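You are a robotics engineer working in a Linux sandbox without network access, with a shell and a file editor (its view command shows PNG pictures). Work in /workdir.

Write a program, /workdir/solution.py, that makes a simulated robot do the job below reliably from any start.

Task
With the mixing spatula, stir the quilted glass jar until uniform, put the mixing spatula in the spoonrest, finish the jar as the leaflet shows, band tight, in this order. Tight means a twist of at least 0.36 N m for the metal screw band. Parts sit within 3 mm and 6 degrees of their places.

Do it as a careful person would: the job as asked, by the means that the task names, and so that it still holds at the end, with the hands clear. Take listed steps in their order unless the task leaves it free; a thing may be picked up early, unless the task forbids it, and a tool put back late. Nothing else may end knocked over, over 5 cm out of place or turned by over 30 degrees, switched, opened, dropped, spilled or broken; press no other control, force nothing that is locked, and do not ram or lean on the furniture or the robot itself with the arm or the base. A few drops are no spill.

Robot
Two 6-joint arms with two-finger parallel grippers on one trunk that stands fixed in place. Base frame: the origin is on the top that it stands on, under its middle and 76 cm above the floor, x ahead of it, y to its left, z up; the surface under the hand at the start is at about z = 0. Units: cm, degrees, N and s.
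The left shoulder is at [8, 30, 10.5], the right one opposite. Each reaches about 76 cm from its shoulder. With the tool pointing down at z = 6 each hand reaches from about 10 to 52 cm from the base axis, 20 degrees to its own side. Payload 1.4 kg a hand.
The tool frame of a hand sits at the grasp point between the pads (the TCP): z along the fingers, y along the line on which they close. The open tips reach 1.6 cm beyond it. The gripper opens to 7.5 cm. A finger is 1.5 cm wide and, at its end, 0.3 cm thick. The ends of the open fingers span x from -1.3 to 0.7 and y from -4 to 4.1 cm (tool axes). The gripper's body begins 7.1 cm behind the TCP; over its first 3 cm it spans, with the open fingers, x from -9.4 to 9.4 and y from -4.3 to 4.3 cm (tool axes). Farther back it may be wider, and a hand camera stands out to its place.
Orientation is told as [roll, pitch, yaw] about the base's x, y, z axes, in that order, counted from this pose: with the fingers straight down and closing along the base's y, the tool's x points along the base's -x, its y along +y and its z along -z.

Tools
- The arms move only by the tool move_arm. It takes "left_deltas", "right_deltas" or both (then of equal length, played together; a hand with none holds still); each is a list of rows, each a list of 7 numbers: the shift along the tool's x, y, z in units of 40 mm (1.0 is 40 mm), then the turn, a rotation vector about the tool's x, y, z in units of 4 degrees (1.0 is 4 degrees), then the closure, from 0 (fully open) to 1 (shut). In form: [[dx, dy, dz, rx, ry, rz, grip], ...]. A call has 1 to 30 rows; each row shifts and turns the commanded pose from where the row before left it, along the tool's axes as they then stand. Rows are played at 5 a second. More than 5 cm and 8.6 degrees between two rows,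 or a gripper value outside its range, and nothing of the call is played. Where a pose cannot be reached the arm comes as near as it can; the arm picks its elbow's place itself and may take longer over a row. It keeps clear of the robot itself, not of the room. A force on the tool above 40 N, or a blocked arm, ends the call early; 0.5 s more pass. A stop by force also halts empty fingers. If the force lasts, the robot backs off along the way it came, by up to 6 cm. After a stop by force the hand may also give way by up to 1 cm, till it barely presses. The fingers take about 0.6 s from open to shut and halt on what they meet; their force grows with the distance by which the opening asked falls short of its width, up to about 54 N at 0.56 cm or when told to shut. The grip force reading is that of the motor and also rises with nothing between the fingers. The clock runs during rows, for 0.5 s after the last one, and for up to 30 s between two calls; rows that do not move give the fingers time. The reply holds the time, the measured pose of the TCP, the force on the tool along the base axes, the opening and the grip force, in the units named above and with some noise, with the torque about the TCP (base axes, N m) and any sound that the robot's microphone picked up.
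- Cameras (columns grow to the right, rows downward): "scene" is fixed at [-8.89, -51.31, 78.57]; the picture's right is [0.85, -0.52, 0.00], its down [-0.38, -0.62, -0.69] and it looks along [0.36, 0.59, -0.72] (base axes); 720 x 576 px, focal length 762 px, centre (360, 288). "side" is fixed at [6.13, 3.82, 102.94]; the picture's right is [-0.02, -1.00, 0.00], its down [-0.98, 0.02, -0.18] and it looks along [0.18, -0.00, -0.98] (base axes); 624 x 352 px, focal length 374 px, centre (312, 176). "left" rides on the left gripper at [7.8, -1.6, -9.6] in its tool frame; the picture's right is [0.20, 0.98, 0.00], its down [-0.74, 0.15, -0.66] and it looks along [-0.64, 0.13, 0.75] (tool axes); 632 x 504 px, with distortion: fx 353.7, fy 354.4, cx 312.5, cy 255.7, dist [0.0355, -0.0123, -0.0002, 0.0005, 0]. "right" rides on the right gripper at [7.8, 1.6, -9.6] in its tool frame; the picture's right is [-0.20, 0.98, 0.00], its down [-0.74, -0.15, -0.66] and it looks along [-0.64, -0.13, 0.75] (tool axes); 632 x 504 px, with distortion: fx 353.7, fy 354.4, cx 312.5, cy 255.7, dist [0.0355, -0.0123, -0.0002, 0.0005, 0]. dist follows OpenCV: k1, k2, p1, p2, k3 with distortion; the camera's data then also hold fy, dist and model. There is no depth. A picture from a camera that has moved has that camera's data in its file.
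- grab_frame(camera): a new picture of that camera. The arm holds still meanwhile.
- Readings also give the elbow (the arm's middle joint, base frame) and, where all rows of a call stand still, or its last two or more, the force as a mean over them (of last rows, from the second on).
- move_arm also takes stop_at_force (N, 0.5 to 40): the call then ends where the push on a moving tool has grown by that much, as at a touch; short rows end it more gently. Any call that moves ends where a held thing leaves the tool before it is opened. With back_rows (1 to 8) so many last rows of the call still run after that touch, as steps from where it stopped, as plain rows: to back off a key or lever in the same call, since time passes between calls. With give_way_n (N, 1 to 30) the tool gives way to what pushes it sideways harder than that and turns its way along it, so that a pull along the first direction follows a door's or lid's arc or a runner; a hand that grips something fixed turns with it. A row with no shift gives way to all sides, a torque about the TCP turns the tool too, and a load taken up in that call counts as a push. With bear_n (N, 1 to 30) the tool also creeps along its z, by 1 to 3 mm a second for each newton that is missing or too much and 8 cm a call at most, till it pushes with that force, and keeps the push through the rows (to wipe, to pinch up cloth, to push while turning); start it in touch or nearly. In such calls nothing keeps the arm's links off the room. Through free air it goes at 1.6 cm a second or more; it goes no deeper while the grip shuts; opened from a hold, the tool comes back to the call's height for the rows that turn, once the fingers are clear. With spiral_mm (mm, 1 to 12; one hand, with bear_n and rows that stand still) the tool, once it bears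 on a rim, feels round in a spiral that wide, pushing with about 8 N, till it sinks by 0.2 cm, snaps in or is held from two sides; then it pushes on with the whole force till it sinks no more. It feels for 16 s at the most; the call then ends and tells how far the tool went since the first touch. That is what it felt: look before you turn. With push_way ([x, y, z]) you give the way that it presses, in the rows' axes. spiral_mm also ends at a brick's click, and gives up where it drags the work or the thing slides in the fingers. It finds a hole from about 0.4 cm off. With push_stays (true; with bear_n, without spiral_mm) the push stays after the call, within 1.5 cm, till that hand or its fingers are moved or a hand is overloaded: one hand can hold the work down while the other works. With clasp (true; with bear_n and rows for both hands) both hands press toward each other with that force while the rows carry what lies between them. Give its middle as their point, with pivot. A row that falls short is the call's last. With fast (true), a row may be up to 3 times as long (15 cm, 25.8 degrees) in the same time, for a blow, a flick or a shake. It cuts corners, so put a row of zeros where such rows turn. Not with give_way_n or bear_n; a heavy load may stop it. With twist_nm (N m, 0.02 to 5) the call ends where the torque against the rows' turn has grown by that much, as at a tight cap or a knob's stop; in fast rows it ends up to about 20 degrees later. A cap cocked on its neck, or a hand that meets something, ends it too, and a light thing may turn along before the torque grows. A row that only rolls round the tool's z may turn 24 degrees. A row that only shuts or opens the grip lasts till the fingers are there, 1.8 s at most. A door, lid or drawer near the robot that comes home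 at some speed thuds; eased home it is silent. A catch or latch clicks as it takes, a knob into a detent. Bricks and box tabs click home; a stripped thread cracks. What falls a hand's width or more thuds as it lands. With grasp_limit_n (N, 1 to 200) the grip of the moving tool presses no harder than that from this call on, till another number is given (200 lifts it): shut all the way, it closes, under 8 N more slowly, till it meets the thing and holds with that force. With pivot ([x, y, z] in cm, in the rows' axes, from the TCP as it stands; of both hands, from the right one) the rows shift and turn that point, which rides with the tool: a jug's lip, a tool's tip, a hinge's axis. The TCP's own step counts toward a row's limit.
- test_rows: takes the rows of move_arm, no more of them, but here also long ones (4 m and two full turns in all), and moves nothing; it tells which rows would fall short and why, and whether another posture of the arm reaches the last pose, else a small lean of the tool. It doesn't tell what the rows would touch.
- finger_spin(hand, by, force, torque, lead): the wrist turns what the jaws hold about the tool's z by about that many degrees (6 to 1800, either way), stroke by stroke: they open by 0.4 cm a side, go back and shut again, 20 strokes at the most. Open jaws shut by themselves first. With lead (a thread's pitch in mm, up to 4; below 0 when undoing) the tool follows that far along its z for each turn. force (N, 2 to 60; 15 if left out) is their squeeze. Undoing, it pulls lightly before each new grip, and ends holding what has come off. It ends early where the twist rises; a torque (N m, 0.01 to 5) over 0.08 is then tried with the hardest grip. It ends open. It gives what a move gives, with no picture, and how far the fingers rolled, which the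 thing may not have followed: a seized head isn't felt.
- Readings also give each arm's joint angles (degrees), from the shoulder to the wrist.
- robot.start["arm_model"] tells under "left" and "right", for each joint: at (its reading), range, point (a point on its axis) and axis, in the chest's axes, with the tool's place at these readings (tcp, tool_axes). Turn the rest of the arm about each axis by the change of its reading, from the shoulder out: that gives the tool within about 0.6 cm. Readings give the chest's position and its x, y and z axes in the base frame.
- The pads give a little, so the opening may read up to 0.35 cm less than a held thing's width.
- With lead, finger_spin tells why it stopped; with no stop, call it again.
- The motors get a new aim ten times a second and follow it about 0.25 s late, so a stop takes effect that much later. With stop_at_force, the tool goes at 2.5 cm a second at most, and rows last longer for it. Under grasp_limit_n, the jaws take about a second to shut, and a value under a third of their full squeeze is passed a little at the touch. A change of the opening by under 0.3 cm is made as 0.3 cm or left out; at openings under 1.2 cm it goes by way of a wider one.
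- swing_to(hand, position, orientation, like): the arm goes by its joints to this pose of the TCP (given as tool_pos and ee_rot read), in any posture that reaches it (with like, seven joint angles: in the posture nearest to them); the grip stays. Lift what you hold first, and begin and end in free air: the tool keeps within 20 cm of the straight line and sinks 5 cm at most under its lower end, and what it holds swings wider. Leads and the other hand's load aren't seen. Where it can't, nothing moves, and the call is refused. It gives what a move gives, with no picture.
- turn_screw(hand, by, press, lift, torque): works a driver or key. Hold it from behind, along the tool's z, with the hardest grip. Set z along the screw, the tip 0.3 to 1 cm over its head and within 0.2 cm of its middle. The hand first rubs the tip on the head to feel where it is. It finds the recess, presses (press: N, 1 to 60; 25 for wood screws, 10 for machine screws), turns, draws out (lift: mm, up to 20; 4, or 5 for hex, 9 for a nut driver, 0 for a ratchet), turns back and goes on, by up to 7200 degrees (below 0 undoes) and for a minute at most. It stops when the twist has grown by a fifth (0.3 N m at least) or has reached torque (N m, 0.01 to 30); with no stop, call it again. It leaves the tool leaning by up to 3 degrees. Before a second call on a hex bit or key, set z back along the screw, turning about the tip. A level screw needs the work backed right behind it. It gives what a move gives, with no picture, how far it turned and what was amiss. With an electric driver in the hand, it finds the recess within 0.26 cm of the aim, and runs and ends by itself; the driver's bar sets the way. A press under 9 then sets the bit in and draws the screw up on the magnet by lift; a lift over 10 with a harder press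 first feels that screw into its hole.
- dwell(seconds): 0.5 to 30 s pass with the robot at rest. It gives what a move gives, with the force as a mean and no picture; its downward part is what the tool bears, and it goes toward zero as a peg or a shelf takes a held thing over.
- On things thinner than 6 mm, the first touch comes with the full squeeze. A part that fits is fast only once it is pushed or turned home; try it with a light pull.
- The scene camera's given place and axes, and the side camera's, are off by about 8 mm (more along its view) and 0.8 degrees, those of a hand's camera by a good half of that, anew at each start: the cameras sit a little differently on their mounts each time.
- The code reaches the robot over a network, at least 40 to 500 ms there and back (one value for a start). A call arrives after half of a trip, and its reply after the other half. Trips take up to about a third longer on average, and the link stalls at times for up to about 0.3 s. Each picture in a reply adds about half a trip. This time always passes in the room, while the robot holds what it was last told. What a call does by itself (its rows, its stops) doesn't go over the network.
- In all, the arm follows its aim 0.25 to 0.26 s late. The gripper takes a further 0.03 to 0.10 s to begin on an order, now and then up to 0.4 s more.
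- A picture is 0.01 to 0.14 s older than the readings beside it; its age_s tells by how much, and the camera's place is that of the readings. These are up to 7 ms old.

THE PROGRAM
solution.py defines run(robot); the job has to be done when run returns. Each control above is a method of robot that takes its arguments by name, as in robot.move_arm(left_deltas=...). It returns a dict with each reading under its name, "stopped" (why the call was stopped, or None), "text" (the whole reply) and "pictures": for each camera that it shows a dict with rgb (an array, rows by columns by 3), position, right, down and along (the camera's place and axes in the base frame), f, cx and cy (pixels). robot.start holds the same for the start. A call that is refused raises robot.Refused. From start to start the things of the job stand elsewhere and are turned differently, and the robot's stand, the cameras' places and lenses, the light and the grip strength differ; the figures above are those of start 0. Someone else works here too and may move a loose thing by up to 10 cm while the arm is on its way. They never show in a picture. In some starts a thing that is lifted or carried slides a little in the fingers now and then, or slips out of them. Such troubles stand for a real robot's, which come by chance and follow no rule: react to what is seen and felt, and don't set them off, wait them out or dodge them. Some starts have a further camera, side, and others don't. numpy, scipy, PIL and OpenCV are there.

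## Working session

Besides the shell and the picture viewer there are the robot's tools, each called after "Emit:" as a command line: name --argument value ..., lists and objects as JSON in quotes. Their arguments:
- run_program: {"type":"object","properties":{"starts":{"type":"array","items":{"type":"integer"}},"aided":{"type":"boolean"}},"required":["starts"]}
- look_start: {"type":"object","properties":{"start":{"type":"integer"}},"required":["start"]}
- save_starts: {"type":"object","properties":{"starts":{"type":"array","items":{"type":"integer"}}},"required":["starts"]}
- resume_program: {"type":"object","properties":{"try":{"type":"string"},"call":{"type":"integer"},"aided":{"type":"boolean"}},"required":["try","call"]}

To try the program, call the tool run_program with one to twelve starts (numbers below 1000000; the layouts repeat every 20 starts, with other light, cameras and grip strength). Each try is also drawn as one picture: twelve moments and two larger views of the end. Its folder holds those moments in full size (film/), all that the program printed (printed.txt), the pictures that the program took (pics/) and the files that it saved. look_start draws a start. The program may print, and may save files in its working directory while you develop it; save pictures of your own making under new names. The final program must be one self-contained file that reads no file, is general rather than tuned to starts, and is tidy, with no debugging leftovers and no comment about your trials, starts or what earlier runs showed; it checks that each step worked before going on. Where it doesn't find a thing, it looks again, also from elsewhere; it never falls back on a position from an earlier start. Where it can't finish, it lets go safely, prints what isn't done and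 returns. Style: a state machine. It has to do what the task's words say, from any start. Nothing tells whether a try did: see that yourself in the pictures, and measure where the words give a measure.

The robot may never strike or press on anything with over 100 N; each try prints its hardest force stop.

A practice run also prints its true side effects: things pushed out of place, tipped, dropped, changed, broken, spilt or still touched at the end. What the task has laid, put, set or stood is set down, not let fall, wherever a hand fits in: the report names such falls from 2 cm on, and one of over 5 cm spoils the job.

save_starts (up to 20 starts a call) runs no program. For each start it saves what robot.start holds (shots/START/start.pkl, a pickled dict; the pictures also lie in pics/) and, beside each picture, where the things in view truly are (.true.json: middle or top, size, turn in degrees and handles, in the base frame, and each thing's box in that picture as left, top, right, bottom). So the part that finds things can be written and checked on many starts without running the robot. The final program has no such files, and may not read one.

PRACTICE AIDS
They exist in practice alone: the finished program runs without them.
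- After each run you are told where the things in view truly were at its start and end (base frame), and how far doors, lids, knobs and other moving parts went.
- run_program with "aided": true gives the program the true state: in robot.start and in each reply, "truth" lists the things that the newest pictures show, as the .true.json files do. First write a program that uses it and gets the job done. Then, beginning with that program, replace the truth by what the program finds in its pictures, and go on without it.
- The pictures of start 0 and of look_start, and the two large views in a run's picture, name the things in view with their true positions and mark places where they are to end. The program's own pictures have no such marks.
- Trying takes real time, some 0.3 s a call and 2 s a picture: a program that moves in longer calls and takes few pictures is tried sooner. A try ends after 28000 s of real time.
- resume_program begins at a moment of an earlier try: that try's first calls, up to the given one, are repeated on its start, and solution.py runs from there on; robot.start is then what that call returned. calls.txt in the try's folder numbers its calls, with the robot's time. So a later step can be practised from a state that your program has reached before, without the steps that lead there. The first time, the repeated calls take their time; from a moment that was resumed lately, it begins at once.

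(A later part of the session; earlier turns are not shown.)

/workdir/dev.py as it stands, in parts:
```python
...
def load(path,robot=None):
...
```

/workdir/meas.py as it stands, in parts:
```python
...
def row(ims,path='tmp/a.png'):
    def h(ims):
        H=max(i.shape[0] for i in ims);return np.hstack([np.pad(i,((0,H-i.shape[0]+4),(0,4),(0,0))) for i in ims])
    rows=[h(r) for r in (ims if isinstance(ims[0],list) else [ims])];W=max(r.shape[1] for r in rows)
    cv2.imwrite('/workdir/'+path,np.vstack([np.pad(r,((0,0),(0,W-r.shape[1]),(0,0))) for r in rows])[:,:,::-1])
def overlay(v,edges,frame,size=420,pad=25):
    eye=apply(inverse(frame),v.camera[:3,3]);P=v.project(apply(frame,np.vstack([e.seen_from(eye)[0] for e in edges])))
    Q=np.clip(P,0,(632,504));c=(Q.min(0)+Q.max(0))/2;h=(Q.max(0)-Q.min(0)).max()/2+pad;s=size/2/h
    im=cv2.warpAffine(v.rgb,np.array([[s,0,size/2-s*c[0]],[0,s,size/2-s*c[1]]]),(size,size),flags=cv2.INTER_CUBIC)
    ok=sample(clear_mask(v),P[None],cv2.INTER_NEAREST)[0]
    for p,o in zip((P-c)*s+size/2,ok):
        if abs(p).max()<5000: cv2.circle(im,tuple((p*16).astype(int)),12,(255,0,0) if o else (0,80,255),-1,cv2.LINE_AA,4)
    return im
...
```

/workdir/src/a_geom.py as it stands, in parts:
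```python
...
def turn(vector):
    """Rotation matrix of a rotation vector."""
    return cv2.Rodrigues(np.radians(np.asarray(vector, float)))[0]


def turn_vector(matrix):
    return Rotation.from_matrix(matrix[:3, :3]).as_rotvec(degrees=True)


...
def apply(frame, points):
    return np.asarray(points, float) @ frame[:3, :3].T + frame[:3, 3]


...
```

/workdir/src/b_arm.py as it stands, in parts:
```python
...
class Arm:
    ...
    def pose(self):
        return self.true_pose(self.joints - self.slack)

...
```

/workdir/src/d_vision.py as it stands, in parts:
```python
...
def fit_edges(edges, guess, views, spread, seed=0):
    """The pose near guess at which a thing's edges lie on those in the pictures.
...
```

```bash
cd /workdir && cat src/c_calib.py src/d_vision.py src/e_things.py
```

```text
# ---------------------------------------------------------------- calibration

def fingertip_pixels(views, mount):
    """Where the open fingertips show; the rest blurs away in the mean of the views."""
    mean = np.mean([view.grey / np.percentile(view.grey, 75) for view in views], 0)
    local = apply(inverse(mount), FINGERTIPS)
    found = []
    for guess in local[:, :2] / local[:, 2:] * views[0].focal + views[0].centre:
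        left, top = (guess - (75, 65)).astype(int)
        patch = cv2.resize(mean[top:top + 170, left:left + 150], None, fx=4, fy=4,
                           interpolation=cv2.INTER_CUBIC)
        dark = patch < 0.55 * np.percentile(patch, 5) + 0.45 * np.percentile(patch, 70)
        dark = cv2.morphologyEx(dark.astype(np.uint8), cv2.MORPH_OPEN, np.ones((5, 5), np.uint8))
        _, labels, stats, _ = cv2.connectedComponentsWithStats(dark)
        rows, columns = np.nonzero(labels == 1 + stats[1:, cv2.CC_STAT_AREA].argmax())
        end = rows < rows.min() + 12
        found.append((np.array([columns[end].mean(), rows[end].mean()]) - 1.5) / 4 + (left, top))
    return np.array(found)


def matched_rays(views):
    """Features seen in two views: both views' numbers and both rays."""
    sift = cv2.SIFT_create(1800, contrastThreshold=0.015, enable_precise_upscale=True)
    features = []
    for view in views:
        keys, codes = sift.detectAndCompute(view.grey, None)
        if len(keys) < 10:
            features.append(None)
            continue
        features.append((view.local_rays([key.pt for key in keys]),
                         np.sqrt(codes / codes.sum(1, keepdims=True)),
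                         np.array([key.size for key in keys])))
    matches = []
    for a, b in itertools.combinations(range(len(views)), 2):
        if features[a] is None or features[b] is None:
            continue
        (rays_a, codes_a, sizes_a), (rays_b, codes_b, sizes_b) = features[a], features[b]
        likeness = codes_a @ codes_b.T
        i, j = np.arange(len(codes_a)), likeness.argmax(1)
        best, mutual = likeness[i, j], likeness.argmax(0)[j] == i
        likeness[i, j] = -1
        keep = mutual & (1 - best < 0.6 * (1 - likeness.max(1)))
        keep &= np.linalg.norm(rays_a - rays_b[j], axis=1) > 0.02
        blur = np.maximum(1, (sizes_a + sizes_b[j]) / 8)
        matches.append(np.c_[np.full(len(i), a), np.full(len(i), b), rays_a, rays_b[j], blur][keep])
    matches = np.vstack(matches)
    return (matches[:, 0].astype(int), matches[:, 1].astype(int),
            matches[:, 2:5], matches[:, 5:8], matches[:, 8])


def calibrate(arms, views_of):
    """Find each arm's joint offsets and camera mount from its own pictures.

    They are right when the rays to a feature meet from all views, and the
    fingertips show where the camera should see them.
    """
    views = [view for arm in arms for view in views_of[arm]]
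    owners = [k for k, arm in enumerate(arms) for _ in views_of[arm]]
    first, second, rays_a, rays_b, blur = matched_rays(views)
    tips = [views_of[arm][0].local_rays(fingertip_pixels(views_of[arm], arm.stated_mount))
            for arm in arms]
    focal = views[0].focal[0]
    spread = np.r_[np.tile([3, 1, 1, 3, 3, 3, 0.6, 0.6, 0.6, 0.6, 0.6, 0.6], len(arms)),
                   np.tile([0.03, 0.03, 0.03, 0.07, 0.07, 0.07], len(views))]

    def unpack(x):
        per_arm, per_view = x[:12 * len(arms)].reshape(-1, 12), x[12 * len(arms):].reshape(-1, 6)
        mounts = [arm.stated_mount @ pose(v[6:9], turn(v[9:])) for arm, v in zip(arms, per_arm)]
        return per_arm[:, :6], mounts, per_view

    def cameras(x):
        offsets, mounts, jitters = unpack(x)
        return np.array([arms[k].chain.forward(view.joints + offsets[k]) @ mounts[k]
                         @ pose(jitter[:3], turn(jitter[3:]))
                         for k, view, jitter in zip(owners, views, jitters)])

    def misses(x):
        frames = cameras(x)
        a = np.einsum("nij,nj->ni", frames[first, :3, :3], rays_a)
        b = np.einsum("nij,nj->ni", frames[second, :3, :3], rays_b)
        base = unit(frames[second, :3, 3] - frames[first, :3, 3])
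        across_a, across_b = np.cross(base, a), np.cross(base, b)
        scale = np.sqrt((across_a ** 2).sum(1) + (across_b ** 2).sum(1))
        tip_misses = [unit(apply(inverse(mount), FINGERTIPS)) - seen
                      for mount, seen in zip(unpack(x)[1], tips)]
        return focal * np.r_[(across_a * b).sum(1) / scale / blur, np.ravel(tip_misses)]

    x = np.zeros(len(spread))
    for tolerance in (30, 15, 8, 4, 2, 1, 0.7, 0.5):
        miss = misses(x)
        jacobian = np.array([(misses(x + 0.01 * step) - miss) / 0.01 for step in np.diag(spread)]).T
        step = np.zeros(len(x))
        for _ in range(6):
            weight = 1 / (1 + ((miss + jacobian @ step) / tolerance) ** 2) ** 2 / 0.3 ** 2
            weight[len(first):] = 1 / (0.5 ** 2 + (miss + jacobian @ step)[len(first):] ** 2 / 9)
            step = -np.linalg.solve(jacobian.T * weight @ jacobian + np.eye(len(x)),
                                    jacobian.T @ (weight * miss) + x / spread)
        x += step * spread
    agreeing = np.abs(misses(x)[:len(first)]) < 0.7
    offsets, mounts, _ = unpack(x)
    for k, arm in enumerate(arms):
        own = (np.array(owners)[first] == k) & (np.array(owners)[second] == k)
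        arm.offsets, arm.mount, arm.support = offsets[k], mounts[k], (agreeing & own).sum()
    for k, view, camera in zip(owners, views, cameras(x)):
        view.camera, view.tool = camera, camera @ inverse(mounts[k])
    return misses(x)[len(first):]


# ---------------------------------------------------------------- measuring by edges

FINGER = np.array([[0.7, 0, 1.6], [-0.6, 0, 1.5], [-4.5, 0, -4.1], [-9, 0, -6.5], [1.2, 0, -5.7],
                   [0.7, 0.35, 1.6], [0.9, 0.9, -1.0], [1.4, 2.8, -5.7], [1.4, 2.8, -7.2]])


def clear_mask(view):
    """The part of a hand camera's picture that its own hand leaves free."""
    mask = np.zeros(view.grey.shape, np.uint8)
    mask[2:420, 2:-2] = 1
    for side in (-1, 1):
        corners = (FINGER + Y * view.opening / 2) * (1, side, 1)
        hull = cv2.convexHull(view.project(apply(view.tool, corners)).round().astype(np.int32))
        cv2.fillPoly(mask, [hull], 0)
        cv2.polylines(mask, [hull], True, 0, 7)
    return mask


def sample(image, pixels, method=cv2.INTER_LINEAR):
    return cv2.remap(image, pixels.astype(np.float32), None, method)


class Circle:
    """A level circular edge; arc limits it to a range of angles from the viewer's side."""

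    def __init__(self, radius, z, y=0.0, arc=(0, 180)):
        self.radius, self.centre, self.arc = radius, np.array([0, y, z]), arc

    def seen_from(self, eye):
        angles = np.linspace(-180, 180, int(14 + 18 * self.radius), endpoint=False)
        angles = angles[(np.abs(angles) >= self.arc[0]) & (np.abs(angles) <= self.arc[1])]
        angles = np.radians(angles + heading(eye - self.centre))
        outward = np.c_[np.cos(angles), np.sin(angles), 0 * angles]
        return self.centre + self.radius * outward, np.cross(Z, outward)


class Flanks:
    """The two sides of an upright cylinder or cone, from one (radius, z) to another."""

    def __init__(self, low, high, y=0.0):
        self.low, self.high, self.foot = np.array(low), np.array(high), Y * y

    def seen_from(self, eye):
        eye = eye - self.foot
        slope = (self.high - self.low)[0] / (self.high - self.low)[1]
        radii, heights = np.linspace(self.low, self.high, int(3 + 4 * (self.high - self.low)[1])).T
        cosine = (radii + slope * (eye[2] - heights)) / np.hypot(*eye[:2])
        angles = np.arccos(np.clip(cosine, -1, 1))
        angles = np.r_[angles, -angles] + np.radians(heading(eye))
        outward = np.c_[np.cos(angles), np.sin(angles), 0 * angles]
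        points = self.foot + outward * np.tile(radii, 2)[:, None] + np.outer(np.tile(heights, 2), Z)
        return points, unit(Z + slope * outward)


class Outline:
    """A chain of straight edges."""

    def __init__(self, corners):
        points, tangents = [], []
        for a, b in zip(np.array(corners, float), np.array(corners[1:], float)):
            count = int(3 * np.linalg.norm(b - a)) + 2
            points += list(np.linspace(a, b, 2 * count + 1)[1::2])
            tangents += [unit(b - a)] * count
        self.points, self.tangents = np.array(points), np.array(tangents)

    def seen_from(self, eye):
        return self.points, self.tangents


def edge_strips(edges, frame, view, offsets):
    """Edge strength across each visible edge point, and how a change of pose moves the point."""
    eye = apply(inverse(frame), view.camera[:3, 3])
    points, tangents = (np.vstack(part) for part in zip(*(edge.seen_from(eye) for edge in edges)))
    pixels = view.project(apply(frame, points))
    along = unit(view.project(apply(frame, points + 0.01 * tangents)) - pixels)
    across = along[:, ::-1] * (1, -1)
    motions = [np.broadcast_to(axis, points.shape) for axis in (X, Y, Z)]
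    motions += [np.radians(np.cross(axis, points)) for axis in (X, Y, Z)]
    slopes = np.array([((view.project(apply(frame, points + 0.01 * motion)) - pixels) * across).sum(1)
                       for motion in motions]).T / 0.01
    grid = pixels[:, None] + across[:, None] * offsets[:, None]
    image = cv2.GaussianBlur(np.log(view.rgb + np.float32(25)), (0, 0), 0.7)
    colours = np.mean([sample(image, grid + k * along[:, None]) for k in (-1.5, 0, 1.5)], 0)
    change = ndimage.gaussian_filter1d(colours, 1, axis=1, order=1) / (offsets[1] - offsets[0])
    lightness = change.mean(2, keepdims=True)
    strength = np.sqrt(lightness[..., 0] ** 2 + 4 * ((change - lightness) ** 2).sum(2))
    clear = sample(clear_mask(view), grid, cv2.INTER_NEAREST)
    visible = clear[:, len(offsets) // 2] > 0
    return (strength * clear)[visible], slopes[visible]


def fit_edges(edges, guess, views, spread, seed=0):
    """The pose near guess at which a thing's edges lie on those in the pictures.

    spread is the doubt about its shifts and turns in its own axes. Also gives
    the share of its visible edge that was found.
    """
    spread, offsets = np.array(spread, float), np.arange(-40, 40.1, 0.5)
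    random = np.random.default_rng(seed)
    frame, moved, share = guess, np.zeros(6), 0.0
    for width in (1.0, 0.2, 0.0):
        strips = [edge_strips(edges, frame, view, offsets) for view in views]
        strength, slopes = (np.vstack(part) for part in zip(*strips))
        if len(slopes) < 12:
            return guess, 0.0
        slopes = slopes * spread
        before, here, after = strength[:, :-2], strength[:, 1:-1], strength[:, 2:]
        peaks = (here > before) * (here >= after) * here ** 2 / (here ** 2 + 0.025 ** 2)
        places = offsets[1:-1] + 0.25 * (after - before) / np.maximum(2 * here - before - after, 1e-9)
        places = np.where(peaks > 0, places, 1e3)
        step = best_alignment(peaks, slopes, moved, width, random) if width else np.zeros(6)
        rows = np.arange(len(slopes))
        for tolerance in (2, 1.5, 1, 1, 0.8, 0.8):
            votes = peaks * np.exp(-0.5 * ((places - (slopes @ step)[:, None]) / tolerance) ** 2)
            nearest, weight = places[rows, votes.argmax(1)], votes.max(1)
            step = np.linalg.solve(slopes.T * weight @ slopes + 2 * np.eye(6),
                                   slopes.T @ (weight * nearest) - 2 * moved)
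        frame = frame @ pose((step * spread)[:3], turn((step * spread)[3:]))
        moved, share = moved + step, weight.mean()
    return frame, share


def best_alignment(peaks, slopes, moved, width, random):
    """Random search, from coarse to fine, for the step that puts most points on edges."""
    rows = np.unique(np.linspace(0, len(slopes) - 1, 260).astype(int))
    steps = width * random.normal(size=(4000, 6))
    scale = 1 / np.maximum(np.sqrt((slopes ** 2).mean(0)), 1e-6)
    for blur in (2.5, 1.8, 1.3, 1.0, 0.8):
        kernel = -0.5 * (np.arange(-12, 13) / 2 / blur) ** 2
        field = np.exp(ndimage.grey_dilation(np.log(peaks[rows] + 1e-6), structure=kernel[None]))
        columns = (2 * steps @ slopes[rows].T + field.shape[1] / 2).astype(int)
        scores = field[np.arange(len(rows)), columns.clip(0, field.shape[1] - 1)].mean(1)
        scores -= 0.003 * ((steps + moved) ** 2).sum(1)
        best = steps[np.argsort(-scores)[:60]]
        noise = random.normal(size=(1500, 6)) * np.minimum(0.7 * blur * scale, 0.4)
        steps = np.vstack([best, np.repeat(best, 25, 0) + noise])
    return best[0]


# ---------------------------------------------------------------- finding things

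PLAN_SCALE = 5                                       # pixels to the cm
PLAN = np.stack(np.meshgrid(np.arange(4, 58, 1 / PLAN_SCALE), np.arange(-36, 46, 1 / PLAN_SCALE),
                            [0.0], indexing="ij"), -1)[:, :, 0]


class Plan:
    """All views laid onto one level plane, where only what lies at that height is sharp."""

    def __init__(self, views, z):
        self.points = PLAN + z * Z
        total = np.zeros(PLAN.shape[:2] + (6,), np.float32)
        for view in views:
            pixels = view.project(self.points)
            image = cv2.GaussianBlur(np.log(view.rgb + np.float32(25)), (0, 0), 1)
            mask = clear_mask(view)
            colour = sample(image - np.median(image[::4, ::4][mask[::4, ::4] > 0], 0), pixels)
            way = view.camera[:3, 3] - self.points
            weight = cv2.erode(sample(mask, pixels, cv2.INTER_NEAREST), np.ones((3, 3), np.uint8))
            weight = weight * np.clip(30 * way[..., 2] / (way ** 2).sum(2) - 0.15, 0, 1)
            gx, gy = (cv2.Sobel(colour, cv2.CV_32F, *order) / 8 for order in ((0, 1), (1, 0)))
            power = (gx * gx + gy * gy).mean(2) + 0.05 ** 2
            layers = np.dstack([colour, (gx * gx - gy * gy).mean(2) / power,
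                                (2 * gx * gy).mean(2) / power, np.ones_like(power)])
            total += weight[..., None] * layers
        layers = total / (total[..., 5:] + 0.3)
        self.red, self.green, self.blue, self.straight, self.slanted, self.seen = layers.transpose(2, 0, 1)

    def ring(self, radius):
        """How well each point is the centre of a circular edge."""
        x, y = stamp_axes(radius + 1)
        weight = np.exp(-0.5 * ((np.hypot(x, y) - radius) / 0.12) ** 2)
        weight /= weight.sum() * (x * x + y * y + 1e-9)
        return stamped(self.straight, weight * (x * x - y * y)) + stamped(self.slanted, weight * 2 * x * y)


def stamp_axes(reach, yaw=0.0):
    steps = np.arange(-int(reach * PLAN_SCALE), int(reach * PLAN_SCALE) + 1) / PLAN_SCALE
    x, y = np.meshgrid(steps, steps, indexing="ij")
    c, s, _ = direction(yaw)
    return c * x + s * y, c * y - s * x


def stamped(layer, stamp):
    return cv2.filter2D(np.float32(layer), -1, np.float32(stamp), borderType=cv2.BORDER_CONSTANT)


LID=[Circle(3.35,-.05,arc=(60,180)),Circle(2.64,-.05)]
BAND=[Circle(2.87,1.6,arc=(0,120)),Circle(3.44,1.6,arc=(105,180)),Circle(3.68,.1,arc=(0,70))]
JAR=[Circle(3.25,10.0,arc=(90,180)),Circle(3.0,10.05,arc=(0,60)),Circle(3.0,.4,arc=(0,60)),Flanks((3.0,.6),(3.2,7))]
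LABEL=[Circle(2.4,0),Circle(2.15,0),Circle(2.05,0)]
LABEL_FRONT=[Outline([r*direction(a) for a in range(-100,101,10)]) for r in(2.4,2.15,2.05)]
```

```bash
cd /workdir && for f in dev.py dry.py lab2.py hands.py meas.py last.sh mont.py truth.py tmp/label3.py tmp/twohand.py tmp/label1.py; do echo "#### $f"; cat $f; done
```

```text
#### dev.py
"""dev harness: loads src/*.py into module 'core'"""
import sys,types,glob,pickle,os,time,traceback
sys.path.insert(0,'/workdir')
core=types.ModuleType('core');sys.modules['core']=core
for f in sorted(glob.glob('/workdir/src/*.py')): exec(compile(open(f).read(),f,'exec'),core.__dict__)
from core import *
from mont import montage
np.set_printoptions(precision=2,suppress=True,linewidth=220)
_log=None
def log(*a):
    global _log
    if _log is None: _log=open('log.txt','a')
    print(*[round(float(x),2) if isinstance(x,(float,np.floating)) else x for x in a],file=_log,flush=True)
core.log=log
STD=('stopped','text','t','truth','pictures','chest position','chest axes','taken')
class Proxy:
    def __init__(s,robot,n=0): s.r=robot;s.n=n;s.start=robot.start;s.Refused=robot.Refused;s.truth={};s.take(robot.start);s.t=0;s.hook=None
    def take(s,rep):
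        for t in rep.get('truth') or []: s.truth[t['name']]=t
    def __getattr__(s,name):
        if name.startswith('__'): raise AttributeError(name)
        def f(**kw):
            s.n+=1
            try: rep=getattr(s.r,name)(**kw)
            except s.Refused as e: log('#',s.n,name,'REFUSED',e);raise
            s.take(rep);s.t=rep.get('t',s.t);s.last=rep
            ex={k:v for k,v in rep.items() if k not in STD and not k.startswith(('left_','right_')) and 'joints allow' not in k}
            if ex or rep['stopped']: log('#',s.n,name,rep['stopped'] or '',ex)
            if s.hook: s.hook(name,kw,rep)
            return rep
        return f
    def T(s,key):
        t=[v for k,v in s.truth.items() if key in k][0];return t
    def say(s,*keys): return ' | '.join(f"{k} {s.T(k).get('centre')} y{s.T(k)['yaw']} t{s.T(k).get('tilt')}" for k in keys)
def save(name,rig,**extra):
    r=rig.robot;rig.robot=None
    pickle.dump(dict(rig=rig,n=r.n,truth=r.truth,**extra),open(name+'.pkl','wb'));rig.robot=r
    log('saved',name,'call',r.n);print('saved',name,'call',r.n)
def load(path,robot=None):
    d=pickle.load(open(f'/workdir/runs/{path}.pkl','rb'))
    for a in (d['rig'].left,d['rig'].right):
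        if not hasattr(a,'aim'): a.aim=None
        if not hasattr(a,'bearing'): a.bearing=0.;a.bearing_point=Z
    if type(robot).__name__=='Fake': robot.adopt(d['rig'])
    if robot is not None:
        p=Proxy(robot,d['n']);p.truth={**d['truth'],**p.truth};d['rig'].robot=p
    return d
def fixed(robot,cam='scene'):
    p=robot.grab_frame(camera=cam)['pictures'][cam];return View(p,stated_camera(p))
SURVEY={'left':[(0,-10,95,75,90,-30),(-5,-30,110,75,90,-90),(25,-25,110,80,115,-95),(40,0,110,80,135,-80),(40,-5,95,80,115,-100),(80,-25,125,75,140,-95),(35,-20,105,82,90,0),(-5,-10,115,75,45,50),(0,-25,120,80,45,80),(5,-20,100,75,65,60),(10,10,85,80,65,90),(25,-15,120,30,70,100),(45,-5,90,80,75,85),(40,-15,95,75,95,95)],
'right':[(0,-10,95,75,90,-30),(-5,-30,110,75,90,-90),(50,-10,115,55,125,-100),(55,10,75,80,105,-100),(75,-5,105,75,135,-95),(60,-15,105,80,120,-75),(35,-20,105,82,90,0),(40,0,90,80,65,80),(15,15,90,80,40,65),(20,0,110,70,45,90),(-5,-15,115,70,40,85),(10,-20,125,35,40,75),(25,-25,120,65,50,85),(5,-30,110,80,60,70)]}
PARK=(0,-20,105,70,90,0)
def view_pose(arm,point,toward,dist,roll,pixel=(0,-0.3)):
    """tool pose: camera at point - toward*dist, point at normalised pixel"""
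    ray=arm.mount[:3,:3]@unit([*pixel,1]);R0=hand_turn(roll,0);a=R0@ray;b=unit(toward)
    R=turn(unit(np.cross(a,b))*np.degrees(np.arccos(a@b)))@R0
    return pose(np.array(point)-b*dist-R@arm.mount[:3,3],R)
#### dry.py
"""kinematic dry run of solution.py"""
import os,runpy
from dev import *
class Fake:
    class Refused(Exception): pass
    def __init__(s): s.start=pickle.load(open('/workdir/shots/8/start.pkl','rb'));s.t=0;s.adopt(Rig(s))
    def adopt(s,rig):
        s.c={a.side:a.chain for a in(rig.left,rig.right)};s.q={a.side:a.goal.copy() for a in(rig.left,rig.right)};s.w={a.side:a.opening for a in(rig.left,rig.right)}
        s.aim={a.side:a.chain.forward(a.goal) if a.aim is None else a.aim for a in(rig.left,rig.right)}
    def rep(s):
        r=dict(stopped=None,t=s.t)
        for k in s.c:
            T=s.c[k].forward(s.q[k]);r.update({k+'_tool_pos':T[:3,3],k+'_ee_rot':Rotation.from_matrix(T[:3,:3]@DOWN).as_euler('xyz',degrees=True),k+'_joint angles':np.insert(s.q[k],2,0),k+'_wrist_force':[0,0,0],k+'_wrist_torque':[0,0,0],k+'_grip_width':s.w[k],k+'_grip_force':0})
        return r
    def move_arm(s,**kw):
        for k in s.c:
            for row in kw.get(k+'_deltas',[]):
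                row=np.array(row)
                if np.linalg.norm(row[:3])*4>5 or np.linalg.norm(row[3:6])*4>8.6: raise s.Refused('row too long %s'%row)
                s.aim[k]=s.aim[k]@pose(row[:3]*4,turn(row[3:6]*4));q=s.c[k].solve(s.aim[k],s.q[k]);s.q[k]=np.clip(s.q[k],q-FRICTION,q+FRICTION);s.w[k]=7.5*(1-row[6]);s.t+=.2
        s.t+=.9;return s.rep()
    def swing_to(s,hand,position,orientation,like):
        s.aim[hand]=pose(position,Rotation.from_euler('xyz',orientation,degrees=True).as_matrix()@DOWN);return s.rep()
    def dwell(s,seconds): return s.rep()
    def test_rows(s,**k): return dict(text="ok")
    def grab_frame(s,camera): return dict(stopped=None,pictures={camera:{**s.start['pictures'][camera],'rgb':np.full_like(s.start['pictures'][camera]['rgb'],128)}})
os.makedirs('/tmp/dry',exist_ok=True);os.chdir('/tmp/dry');open('log.txt','w')
f=Fake();runpy.run_path('/workdir/solution.py')['run'](f);print('dry ok',round(f.t),'s')
#### lab2.py
from meas import *
class Lab:
    def __init__(s,robot,name,keys):
        s.d=load(name,robot);s.rig=s.d['rig'];s.R=s.rig.robot;s.L=s.rig.left;s.O=s.rig.right;s.ims=[];s.V={};s.keys=keys;s.A=s.L;s.was={}
    def st(s,tag):
        t=[s.R.say(k) for k in s.keys];n=' | '.join(x for x,k in zip(t,s.keys) if s.was.get(k)!=x);s.was=dict(zip(s.keys,t))
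        log(tag,'tcp',s.A.pose[:3,3],'w',s.A.opening,'F',s.A.force.round(1),'T',s.A.torque,n)
    def see(s,tag,E,F,sp,a=None,show=True):
        v=(a or s.A).look();s.V[tag]=v;G,q=fit_edges(E,F,[v],sp)
        if show: s.ims.append(overlay(v,E,G,360))
        s.st('%d %s %s t%.1f y%.1f q%.2f'%(len(s.ims)-1,tag,G[:3,3],tilt_of(G),heading(G[:3,0]),q));return G
    def snap(s,tag,a=None):
        v=(a or s.A).look();s.V[tag]=v;s.ims.append(v.rgb[:420,106:526]);s.st('%d %s'%(len(s.ims)-1,tag));return v
    def save(s,name,**k): save(name,s.rig,V=s.V,**k)
    def __enter__(s): return s
    def __exit__(s,*a): montage(s.ims,5,300,'m.png')
#### hands.py
from dev import *
from scipy.spatial import ConvexHull,cKDTree
def surf(P,step=.3):
    P=np.array(P,float);h=ConvexHull(P);out=[]
    for t in h.simplices:
        a,b,c=P[t];n=int(max(np.linalg.norm(b-a),np.linalg.norm(c-a),np.linalg.norm(c-b))/step)+1
        out+=[a+(b-a)*i/n+(c-a)*j/n for i in range(n+1) for j in range(n+1-i)]
    return np.unique((np.array(out)/step*1.5).round(),axis=0)*step/1.5
def box(lo,hi): return [[x,y,z] for x in(lo[0],hi[0]) for y in(lo[1],hi[1]) for z in(lo[2],hi[2])]
def hand(arm,w):
    P=[surf((FINGER+Y*w/2)*(1,s,1)) for s in(1,-1)]+[surf(box((-10.3,-4.3,-8.7),(1.5,4.3,-7))),surf(box((-7.4,-3,-20),(-1.4,3,-8.7)),.5)]
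    P.append(surf(apply(arm.stated_mount,box((-1.4,-1.4,-2.6),(1.4,1.4,.2)))))
    return np.vstack(P)
from truth import truth
def world(s,skip=()):
    t=truth(s);t=t if isinstance(t,dict) else {x['name']:x for x in t}
    g=lambda k:np.array([v for n,v in t.items() if k in n][0]['centre'])
    C=dict(van=(26,34.5,2.1,10.5),lav=(33.5,41.5,1.7,8.2),b=(30,48.5,1.7,8),tub=(48.5,43.5,4.5,8),jar=(31.1,5.1,3.7,10.6),scoop=(*g('scoop')[:2],1.1,8.1),vial=(*g('vial')[:2],1.1,6.3),collar=(*g('collar')[:2],4.5,2.4),ped=(*g('flat')[:2],2.7,2),label=(*(g('label')[:2]+(1.8,0)),3,4),pole=(0,0,3,80),spoon=(35.5,-2.7,2.2,1.8),ram=(51.5,-23,4.5,5))
    def dist(P):
        o={}
        for k,(x,y,r,h) in C.items():
            if k in skip: continue
            a=np.hypot(P[:,0]-x,P[:,1]-y)-r;b=P[:,2]-h;o[k]=np.where((a<0)&(b<0),np.maximum(a,b),np.hypot(np.maximum(a,0),np.maximum(b,0))).min()
        o['table']=(P[:,2]-.9*((P[:,0]>37)&(P[:,1]>5)&(P[:,1]<34))).min()
        m=(P[:,1]>-12)&(P[:,1]<27)&(P[:,2]<27);o['leaf']=((48.8+.58*P[m,2]-P[m,0])*.865).min() if m.any() else 99
        k=min(o,key=o.get);return '%s %.1f'%(k,o[k])
    return g,dist
#### meas.py
from dev import *
def closeups():
    rig=load('006_start8/cal')['rig'];out=[]
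    for d in pickle.load(open('/workdir/runs/004_start8/data.pkl','rb'))['data']:
        arm=getattr(rig,d['side']);arm.note(d['r']);v=View(d['pic'],arm.pose@arm.mount);v.tool=arm.pose;v.opening=arm.opening;out.append(v)
    return out
def plane(v,o,a,b,ra,rb,ppc,grid=1):
    A,B=np.meshgrid(np.arange(ra[0],ra[1],1/ppc),np.arange(rb[1],rb[0],-1/ppc))
    uv=v.project(np.array(o)+A[...,None]*a+B[...,None]*b).astype(np.float32)
    im=cv2.remap(v.rgb,uv[...,0],uv[...,1],cv2.INTER_CUBIC)
    if grid:
      for x in np.arange(np.ceil(ra[0]),ra[1],grid):
        for y in np.arange(np.ceil(rb[0]),rb[1],grid): cv2.circle(im,(int(round((x-ra[0])*ppc)),int(round((rb[1]-y)*ppc))),1,(255,0,0),-1)
        cv2.putText(im,'%g'%x,(int((x-ra[0])*ppc)-5,im.shape[0]-4),0,.35,(255,255,0),1)
      for y in np.arange(np.ceil(rb[0]),rb[1],grid): cv2.putText(im,'%g'%y,(2,int((rb[1]-y)*ppc)+4),0,.35,(255,255,0),1)
    return im
def upright(v,xy,r,rb,ppc):
    o=np.r_[xy,0];a=unit(np.cross(o-v.camera[:3,3],Z));return plane(v,o,a,Z,(-r,r),rb,ppc)
def row(ims,path='tmp/a.png'):
    def h(ims):
        H=max(i.shape[0] for i in ims);return np.hstack([np.pad(i,((0,H-i.shape[0]+4),(0,4),(0,0))) for i in ims])
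    rows=[h(r) for r in (ims if isinstance(ims[0],list) else [ims])];W=max(r.shape[1] for r in rows)
    cv2.imwrite('/workdir/'+path,np.vstack([np.pad(r,((0,0),(0,W-r.shape[1]),(0,0))) for r in rows])[:,:,::-1])
def overlay(v,edges,frame,size=420,pad=25):
    eye=apply(inverse(frame),v.camera[:3,3]);P=v.project(apply(frame,np.vstack([e.seen_from(eye)[0] for e in edges])))
    Q=np.clip(P,0,(632,504));c=(Q.min(0)+Q.max(0))/2;h=(Q.max(0)-Q.min(0)).max()/2+pad;s=size/2/h
    im=cv2.warpAffine(v.rgb,np.array([[s,0,size/2-s*c[0]],[0,s,size/2-s*c[1]]]),(size,size),flags=cv2.INTER_CUBIC)
    ok=sample(clear_mask(v),P[None],cv2.INTER_NEAREST)[0]
    for p,o in zip((P-c)*s+size/2,ok):
        if abs(p).max()<5000: cv2.circle(im,tuple((p*16).astype(int)),12,(255,0,0) if o else (0,80,255),-1,cv2.LINE_AA,4)
    return im
def rzmap(items,rr,zz,ppc=80,arc=(0,180)):
    Rg,Zg=np.meshgrid(np.arange(*rr,1/ppc),np.arange(zz[1],zz[0],-1/ppc));tot=0;n=1e-6
    for v,F in items:
        im=cv2.GaussianBlur(np.log(v.rgb+np.float32(25)),(0,0),.7);g=np.sqrt(((cv2.Sobel(im,5,1,0)/8)**2+(cv2.Sobel(im,5,0,1)/8)**2).mean(2));g=g/(g+.06);m=np.float32(clear_mask(v))
        h=heading(apply(inverse(F),v.camera[:3,3]))
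        for a in np.arange(-175,180,10):
            if not arc[0]<=abs(a)<=arc[1]: continue
            uv=v.project(apply(F,Rg[...,None]*direction(a+h)+Zg[...,None]*Z));w=sample(m,uv).min();tot=tot+w*sample(g,uv,cv2.INTER_CUBIC);n+=w
    im=tot/n;im=cv2.applyColorMap(np.uint8(255*(im-im.min())/np.ptp(im)),cv2.COLORMAP_TURBO)[:,:,::-1].copy()
    for r in np.arange(np.ceil(rr[0]*2)/2,rr[1],.5):
        for z in np.arange(np.ceil(zz[0]*2)/2,zz[1],.5):
            p=(int((r-rr[0])*ppc),int((zz[1]-z)*ppc));cv2.circle(im,p,1,(255,255,255),-1)
            if r%1==0 and z%1==0: cv2.putText(im,'%g,%g'%(r,z),p,0,.35,(255,255,255),1)
    return im
def radial(items,z,rr,arc,y=0):
    r=np.arange(*rr,.02);tot=0;n=1e-6
    for v,F in items:
        im=cv2.GaussianBlur(np.log(v.rgb+np.float32(25)),(0,0),.6);m=np.float32(clear_mask(v));e=apply(inverse(F),v.camera[:3,3])-Y*y
        a=np.arange(-177.5,180,5);a=np.radians(a[(abs(a)>=arc[0])&(abs(a)<=arc[1])]+heading(e))
        uv=v.project(apply(F,np.stack([np.outer(np.cos(a),r),np.outer(np.sin(a),r)+y,np.full((len(a),len(r)),z)],-1)))
        g=np.linalg.norm(np.gradient(sample(im,uv,cv2.INTER_CUBIC),axis=1),axis=2)/1.73/np.linalg.norm(np.gradient(uv,axis=1),axis=2);g=g/(g+.04);w=sample(m,uv).min(1);tot=tot+w@g;n+=w.sum()
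    p=tot/n;k=[i for i in range(1,len(r)-1) if p[i]>p[i-1] and p[i]>=p[i+1]];k=sorted(sorted(k,key=lambda i:-p[i])[:5])
    return ' '.join('%.2f(%d)'%(r[i],100*p[i]) for i in k)
#### last.sh
cd /workdir; d=$(ls -d runs/* | tail -1); echo $d; cat $d/log.txt; cp $d/m.png tmp/a.png; date +%T
#### mont.py
import cv2,numpy as np
def montage(ims,cols,w,path='tmp/a.png',labels=None):
    if not ims: return
    h=int(max(i.shape[0]*w/i.shape[1] for i in ims));out=[]
    for k,im in enumerate(ims):
        t=np.zeros((h,w,3),np.uint8);hh=int(im.shape[0]*w/im.shape[1])
        t[:hh]=cv2.resize(np.ascontiguousarray(im),(w,hh),interpolation=cv2.INTER_AREA if w<im.shape[1] else cv2.INTER_CUBIC)
        cv2.putText(t,str(labels[k] if labels is not None else k),(4,16),0,0.55,(255,0,0),2);out.append(t)
    while len(out)%cols: out.append(np.zeros_like(out[0]))
    cv2.imwrite(path,np.vstack([np.hstack(out[i:i+cols]) for i in range(0,len(out),cols)])[:,:,::-1])
#### truth.py
import json,glob
def truth(s):
    T={}
    for f in glob.glob(f'shots/{s}/pics/*.true.json'):
        for t in json.load(open(f))['things']:
            T[t['name']]=t
    return T
if __name__=='__main__':
    names=['mixing spatula','quilted glass jar','spoonrest inside','flat metal lid','metal screw band','jar finishing board','round scrub label','jar collar','small wooden scoop','essential oil vial']
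    for n in names:
        print(n)
        for s in range(20):
            t=truth(s).get(n)
            if t: print('  ',s,t.get('centre',t.get('top')),t['size'],t['yaw'],t.get('foot_top_z'))
            else: print('  ',s,None)
    print(set(n for s in range(20) for n in truth(s)))
#### tmp/label3.py
import sys; sys.path.insert(0,'/workdir')
from lab2 import *
def run(robot):
    with Lab(robot,'032_start8/prelabel',('label','board','band')) as b:
        L,R=b.L,b.O;band=b.d['band'];lab=b.d['lab']
        def obs(t): v=b.snap(t,R);b.ims[-1]=plane(v,top[:3,3],-Y,X,(-4.5,4.5),(-4.5,4.5),40,0)
        def P(F,w,x=-.55,z=.35,pitch=50,roll=0): return F@pose((x,0,z),turn(roll*X)@turn(pitch*Y)@hand_turn(5,90)@turn(90*Z))@pose((0,-w/2,-1.55))
        L.move(P(lab,3,z=2),P(lab,3),speed=3,still=1)
        rows=[]
        for w in (2.6,2.2,1.8,1.4,1,.6,0,0,0):
            L.closure=1-w/7.5;g=L.joints_for(P(lab,w),L.goal);rows.append(L.row(g,np.clip(L.lead+5*(g-L.goal),-FRICTION,FRICTION)))
        L.send(rows,grasp_limit_n=54);b.snap('shut')
        L.move(*[P(lab,0,z=z,roll=r) for z,r in((1.3,0),(1.4,-12),(1.5,12),(1.8,0))],speed=4,still=2);b.snap('rocked')
        L.shift(7*Z,still=1)
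        F=b.see('held',LABEL_FRONT,shifted(lab,8.4*Z),[.3,.3,.3,3,10,0]);hold=inverse(L.pose)@F
        top=level(band[:3,3]+1.35*Z,0)
        L.move(shifted(level(top[:3,3],0)@inverse(hold),[3,12,2]),shifted(top@inverse(hold),2*Z),shifted(top@inverse(hold),.7*Z),still=1)
        b.save('labelover',band=band,hold=hold)
        F=b.see('ownlab',LABEL_FRONT,L.pose@hold,[.2,.2,.2,2,5,0]);B=b.see('ownband',BAND,band,[.3,.3,.2,0,0,0]);hold=inverse(L.pose)@F
        F2=b.see('obslab',LABEL_FRONT,F,[.3,.3,.2,0,0,0],R);B2=b.see('obsband',BAND,band,[.2,.2,.1,0,0,0],R)
        t2=level(B[:3,3]+1.35*Z);T=t2@inverse(hold);L.move(shifted(T,.6*Z),speed=2);L.settle(shifted(T,.6*Z),hold[:3,3]);L.dip(.7,hold[:3,3]);obs('down')
        L.open(1.0);obs('open');L.move(L.target@pose((0,0,-3)),speed=3);obs('away')
        def W(x,z): return t2@pose((x,0,z),hand_turn(0,20)@turn(90*Z))@pose((0,0,-1.55))
        L.open(0);L.move(W(.8,2.5),W(.8,.3),speed=5);L.dip(.7,(0,0,1.55));obs('press')
        L.shift(-1.5*X,speed=2);obs('wipe');L.shift(-1.3*X,speed=2);obs('wipe');L.shift(2.5*Z-2*X);obs('done');b.snap('own')
        b.save('labelon',band=band)
#### tmp/twohand.py
import sys; sys.path.insert(0,'/workdir')
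from lab2 import *
def run(robot):
    with Lab(robot,'028_start8/third',('quilted','band')) as b:
        L,R=b.L,b.O;hold=b.d['hold'];pt=hold[:3,3]
        L.press(0,pt);band=level(apply(L.pose,pt));L.open();L.shift(3*Z,speed=4)
        def side(c,yaw,back): return pose(c+1.0*Z-back*direction(yaw),hand_turn(yaw,68))@pose((0,0,-.8))
        L.move(shifted(side(band[:3,3],-50,6),3*Z),side(band[:3,3],-50,6),speed=10)
        rot=hand_turn(-60,-48);d=direction(120)
        def body(c,back,up=0): return pose(np.r_[c[:2],5.4+up]-(1.3+back)*d,rot)
        q=R.joints_for(body(band[:3,3],4,5),np.array([31,26,72,79,25,93.]))
        R.shift(8*Z-4*direction(65),speed=10);R.swing(q-[15,0,0,0,0,0],q);R.move(body(band[:3,3],4,1),still=1)
        E=BAND+[Flanks((3.0,-8.4),(3.2,-2))]
        cr=b.see('right',E,band,[.4,.4,.3,0,0,0],R)[:3,3]
        R.move(body(cr,4),body(cr,0),speed=4);R.shut(54);b.A=R;b.snap('held',R);b.A=L
        L.move(side(band[:3,3],-20,5),still=1)
        cl=b.see('left',E,band,[.4,.4,.3,0,0,0],L)[:3,3]
        b.save('twohand',cl=cl,cr=cr)
        L.move(side(cl,-20,3),side(cl,-20,0),speed=3);L.shut(54);b.snap('gripped',R);b.ims.append(fixed(b.R).rgb[60:480,200:620])
        for yaw in(-40,-55,-62,-69,-76,-83,-90,-97,-104):
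            L.move(side(cl,yaw,0),speed=4,still=3);v=R.look();b.st('yaw %d'%yaw);log('   lagL',L.joints-L.goal-L.lead,'lagR',R.joints-R.goal-R.lead,'TR',R.torque,'FR',R.force)
            if yaw in(-62,-83,-104): b.ims.append(v.rgb[:420,106:526])
        b.ims.append(fixed(b.R).rgb[60:480,200:620])
#### tmp/label1.py
import sys; sys.path.insert(0,'/workdir')
from lab2 import *
def run(robot):
    with Lab(robot,'030_start8/twohand',('quilted','band','label')) as b:
        L,R=b.L,b.O;cl=b.d['cl']
        def side(c,yaw,back): return pose(c+1.0*Z-back*direction(yaw),hand_turn(yaw,68))@pose((0,0,-.8))
        def scene(): b.ims.append(fixed(b.R).rgb[20:400,150:530])
        L.move(side(cl,-20,3),side(cl,-20,0),speed=3);L.shut(54)
        L.move(*[side(cl,y,0) for y in(-40,-60,-75,-92)],speed=4,still=3);b.st('tight')
        L.move(side(cl,-82,0),speed=4);L.open();L.move(side(cl,-82,5),speed=5);R.open();R.shift(-5*direction(120)+1*Z);b.st('free')
        rot=hand_turn(-70,-70);ray=rot@R.mount[:3,:3]@unit([0,-.3,1]);R.move(shifted(R.target,4*Z),pose(cl+1.5*Z-20*ray-rot@R.mount[:3,3],rot),still=1)
        band=b.see('band',BAND,level(cl),[.4,.4,.3,0,0,0],R)
        lab=level([42.35,30.65,3.8]);rot=hand_turn(47,60)@turn(90*Z)
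        def P(lab): return pose(lab[:3,3]+[-1.35,.45,0],rot)@pose((0,0,-1.5))
        T=shifted(P(lab),9*Z-2*direction(47));q=L.joints_for(T,np.array([25,16,128,10,148,-28.]))
        L.shift(8*Z,speed=10);L.swing(q,still=1);scene()
        lab=b.see('label',LABEL,lab,[.4,.4,.3,0,0,0])
        L.open(2.4);L.move(shifted(P(lab),4*Z-2.5*direction(47)),still=1)
        lab=b.see('label2',LABEL,lab,[.4,.4,.3,0,0,0])
        b.save('prelabel',band=band,lab=lab)
        L.move(shifted(P(lab),-3*direction(47)),speed=4);b.snap('pre');L.move(P(lab),speed=3);b.snap('in');scene()
        L.closure=1.;L.follow([shifted(L.target,k*.3*Z) for k in range(1,6)],still=2);b.snap('shut')
        L.shift(4*Z);b.snap('up');scene()
        b.save('labelheld',band=band,lab=lab)
```

View /workdir/start0/pics/000_scene.png

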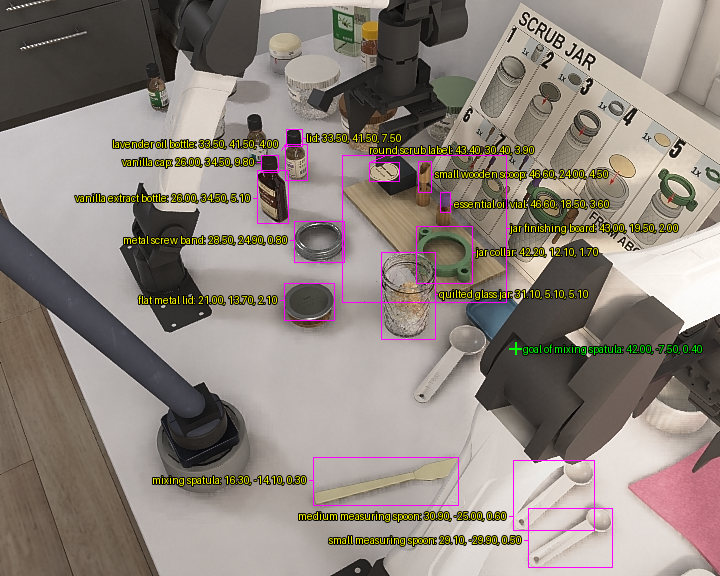

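```bash
cd /workdir && cat runs/035_start8/log.txt && cat > t.py <<'E'
from meas import *
d=load('035_start8/labelon');V=d['V'];print(list(V))
v=V['obslab'];band=d['band']
dd=load('035_start8/labelover');L=dd['rig'].left
tip=apply(L.pose,(0,0,1.55));print(tip,band[:3,3])
for p in(-20,0,20):
    G,q=fit_edges(LABEL_FRONT,pose(tip,turn(p*Y))@pose((1.2,.2,-.1)),[v],[.2,.2,.2,4,6,0]);print(p,G[:3,3],turn_vector(G),q)
row([overlay(v,LABEL_FRONT,G),V['held'].rgb[:420],v.rgb[:420]])
E
python3 t.py
```

```text
0 shut tcp [40.85 30.43  5.23] w 0.05 F [-1.7 -0.2  0.3] T [-0.01 -0.01  0.  ] label [43.2, 30.9, 4.3] y-88.0 t1 | board [42.8, 20.1, 2.0] y-89.0 t0 | band [30.7, 5.5, 9.7] y-64.0 t0
1 rocked tcp [40.78 30.51  6.64] w 0.05 F [ 0.2 -0.2 -1. ] T [0.01 0.   0.  ] label [43.0, 31.1, 5.4] y-88.0 t20
2 held [42.22 30.21 12.1 ] t36.0 y1.7 q0.77 tcp [40.68 30.58 13.56] w 0.05 F [ 0.9 -0.3 -1.4] T [0.04 0.01 0.02] label [42.9, 31.1, 12.1] y-89.0 t24
saved labelover call 207
3 ownlab [30.37  5.14 10.2 ] t6.4 y-0.2 q0.86 tcp [28.29  5.62 11.01] w 0.05 F [0.4 0.3 0.2] T [ 0.02  0.02 -0.05] label [31.5, 6.1, 10.7] y-93.0 t5
4 ownband [30.78  5.02  8.79] t0.0 y0.0 q0.68 tcp [28.29  5.62 11.01] w 0.05 F [0.4 0.3 0.2] T [ 0.02  0.02 -0.05] label [31.5, 6.1, 10.8] y-93.0 t5
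5 obslab [31.26  6.11 10.29] t6.4 y-0.2 q0.53 tcp [28.29  5.62 11.01] w 0.05 F [0.4 0.3 0.2] T [ 0.02  0.02 -0.05] label [31.5, 6.1, 10.8] y-93.0 t4
6 obsband [30.4   5.29  8.82] t0.0 y0.0 q0.53 tcp [28.29  5.62 11.01] w 0.05 F [0.4 0.3 0.2] T [ 0.02  0.02 -0.05] 
7 down tcp [28.63  5.52 11.12] w 0.04 F [-0.5  0.1  3.9] T [0.01 0.05 0.  ] label [31.9, 6.0, 11.0] y-93.0 t3
8 open tcp [28.61  5.56 11.59] w 1.01 F [0.1 0.2 4.8] T [-0.02  0.06 -0.01] label [31.7, 6.0, 10.9] y-92.0 t9 | band [30.6, 5.5, 9.7] y-64.0 t1
9 away tcp [25.67  5.39 11.31] w 1.04 F [1.8 1.1 1.4] T [-0.02  0.02  0.01] label [28.9, 5.9, 10.8] y-93.0 t3 | band [29.3, 5.6, 10.0] y-65.0 t8
10 press tcp [31.52  4.75 12.48] w 0.04 F [-1.1  1.2  3.1] T [ 0.01 -0.03  0.01] label [33.4, 5.1, 11.1] y-89.0 t12 | band [32.8, 5.2, 10.0] y-61.0 t12
11 wipe tcp [29.94  4.75 12.38] w 0.04 F [-0.4 -2.5  2.6] T [-0.04 -0.04  0.  ] label [31.9, 5.1, 11.0] y-89.0 t4 | band [31.4, 5.2, 9.9] y-61.0 t4
12 wipe tcp [28.79  4.76 12.27] w 0.04 F [ 1.4 -1.3  1.4] T [-0.03  0.03 -0.02] label [30.9, 5.2, 10.8] y-89.0 t1 | band [30.6, 5.3, 9.7] y-61.0 t1
13 done tcp [26.59  5.12 13.64] w 0.04 F [-0.4  0.6 -3.3] T [ 0.01 -0.01  0.  ] label [28.5, 5.3, 11.9] y-92.0 t11 | band [28.0, 5.3, 10.7] y-64.0 t11
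14 own tcp [26.59  5.12 13.64] w 0.04 F [-0.4  0.6 -3.3] T [ 0.01 -0.01  0.  ] label [28.5, 5.3, 11.9] y-93.0 t12 | band [28.0, 5.3, 10.6] y-64.0 t12
saved labelon call 229
['shut', 'rocked', 'held', 'ownlab', 'ownband', 'obslab', 'obsband', 'down', 'open', 'away', 'press', 'wipe', 'done', 'own']
[29.79  5.75 10.62] [30.39  5.27  8.83]
-20 [31.24  5.8  10.69] [-2.25 -2.6   0.22] 0.838649457417335
0 [31.2   5.95 10.53] [-1.73 -2.38  0.  ] 0.8343294398714347
20 [31.13  6.18 10.29] [-0.53 -2.18 -0.48] 0.8260260742496993
```

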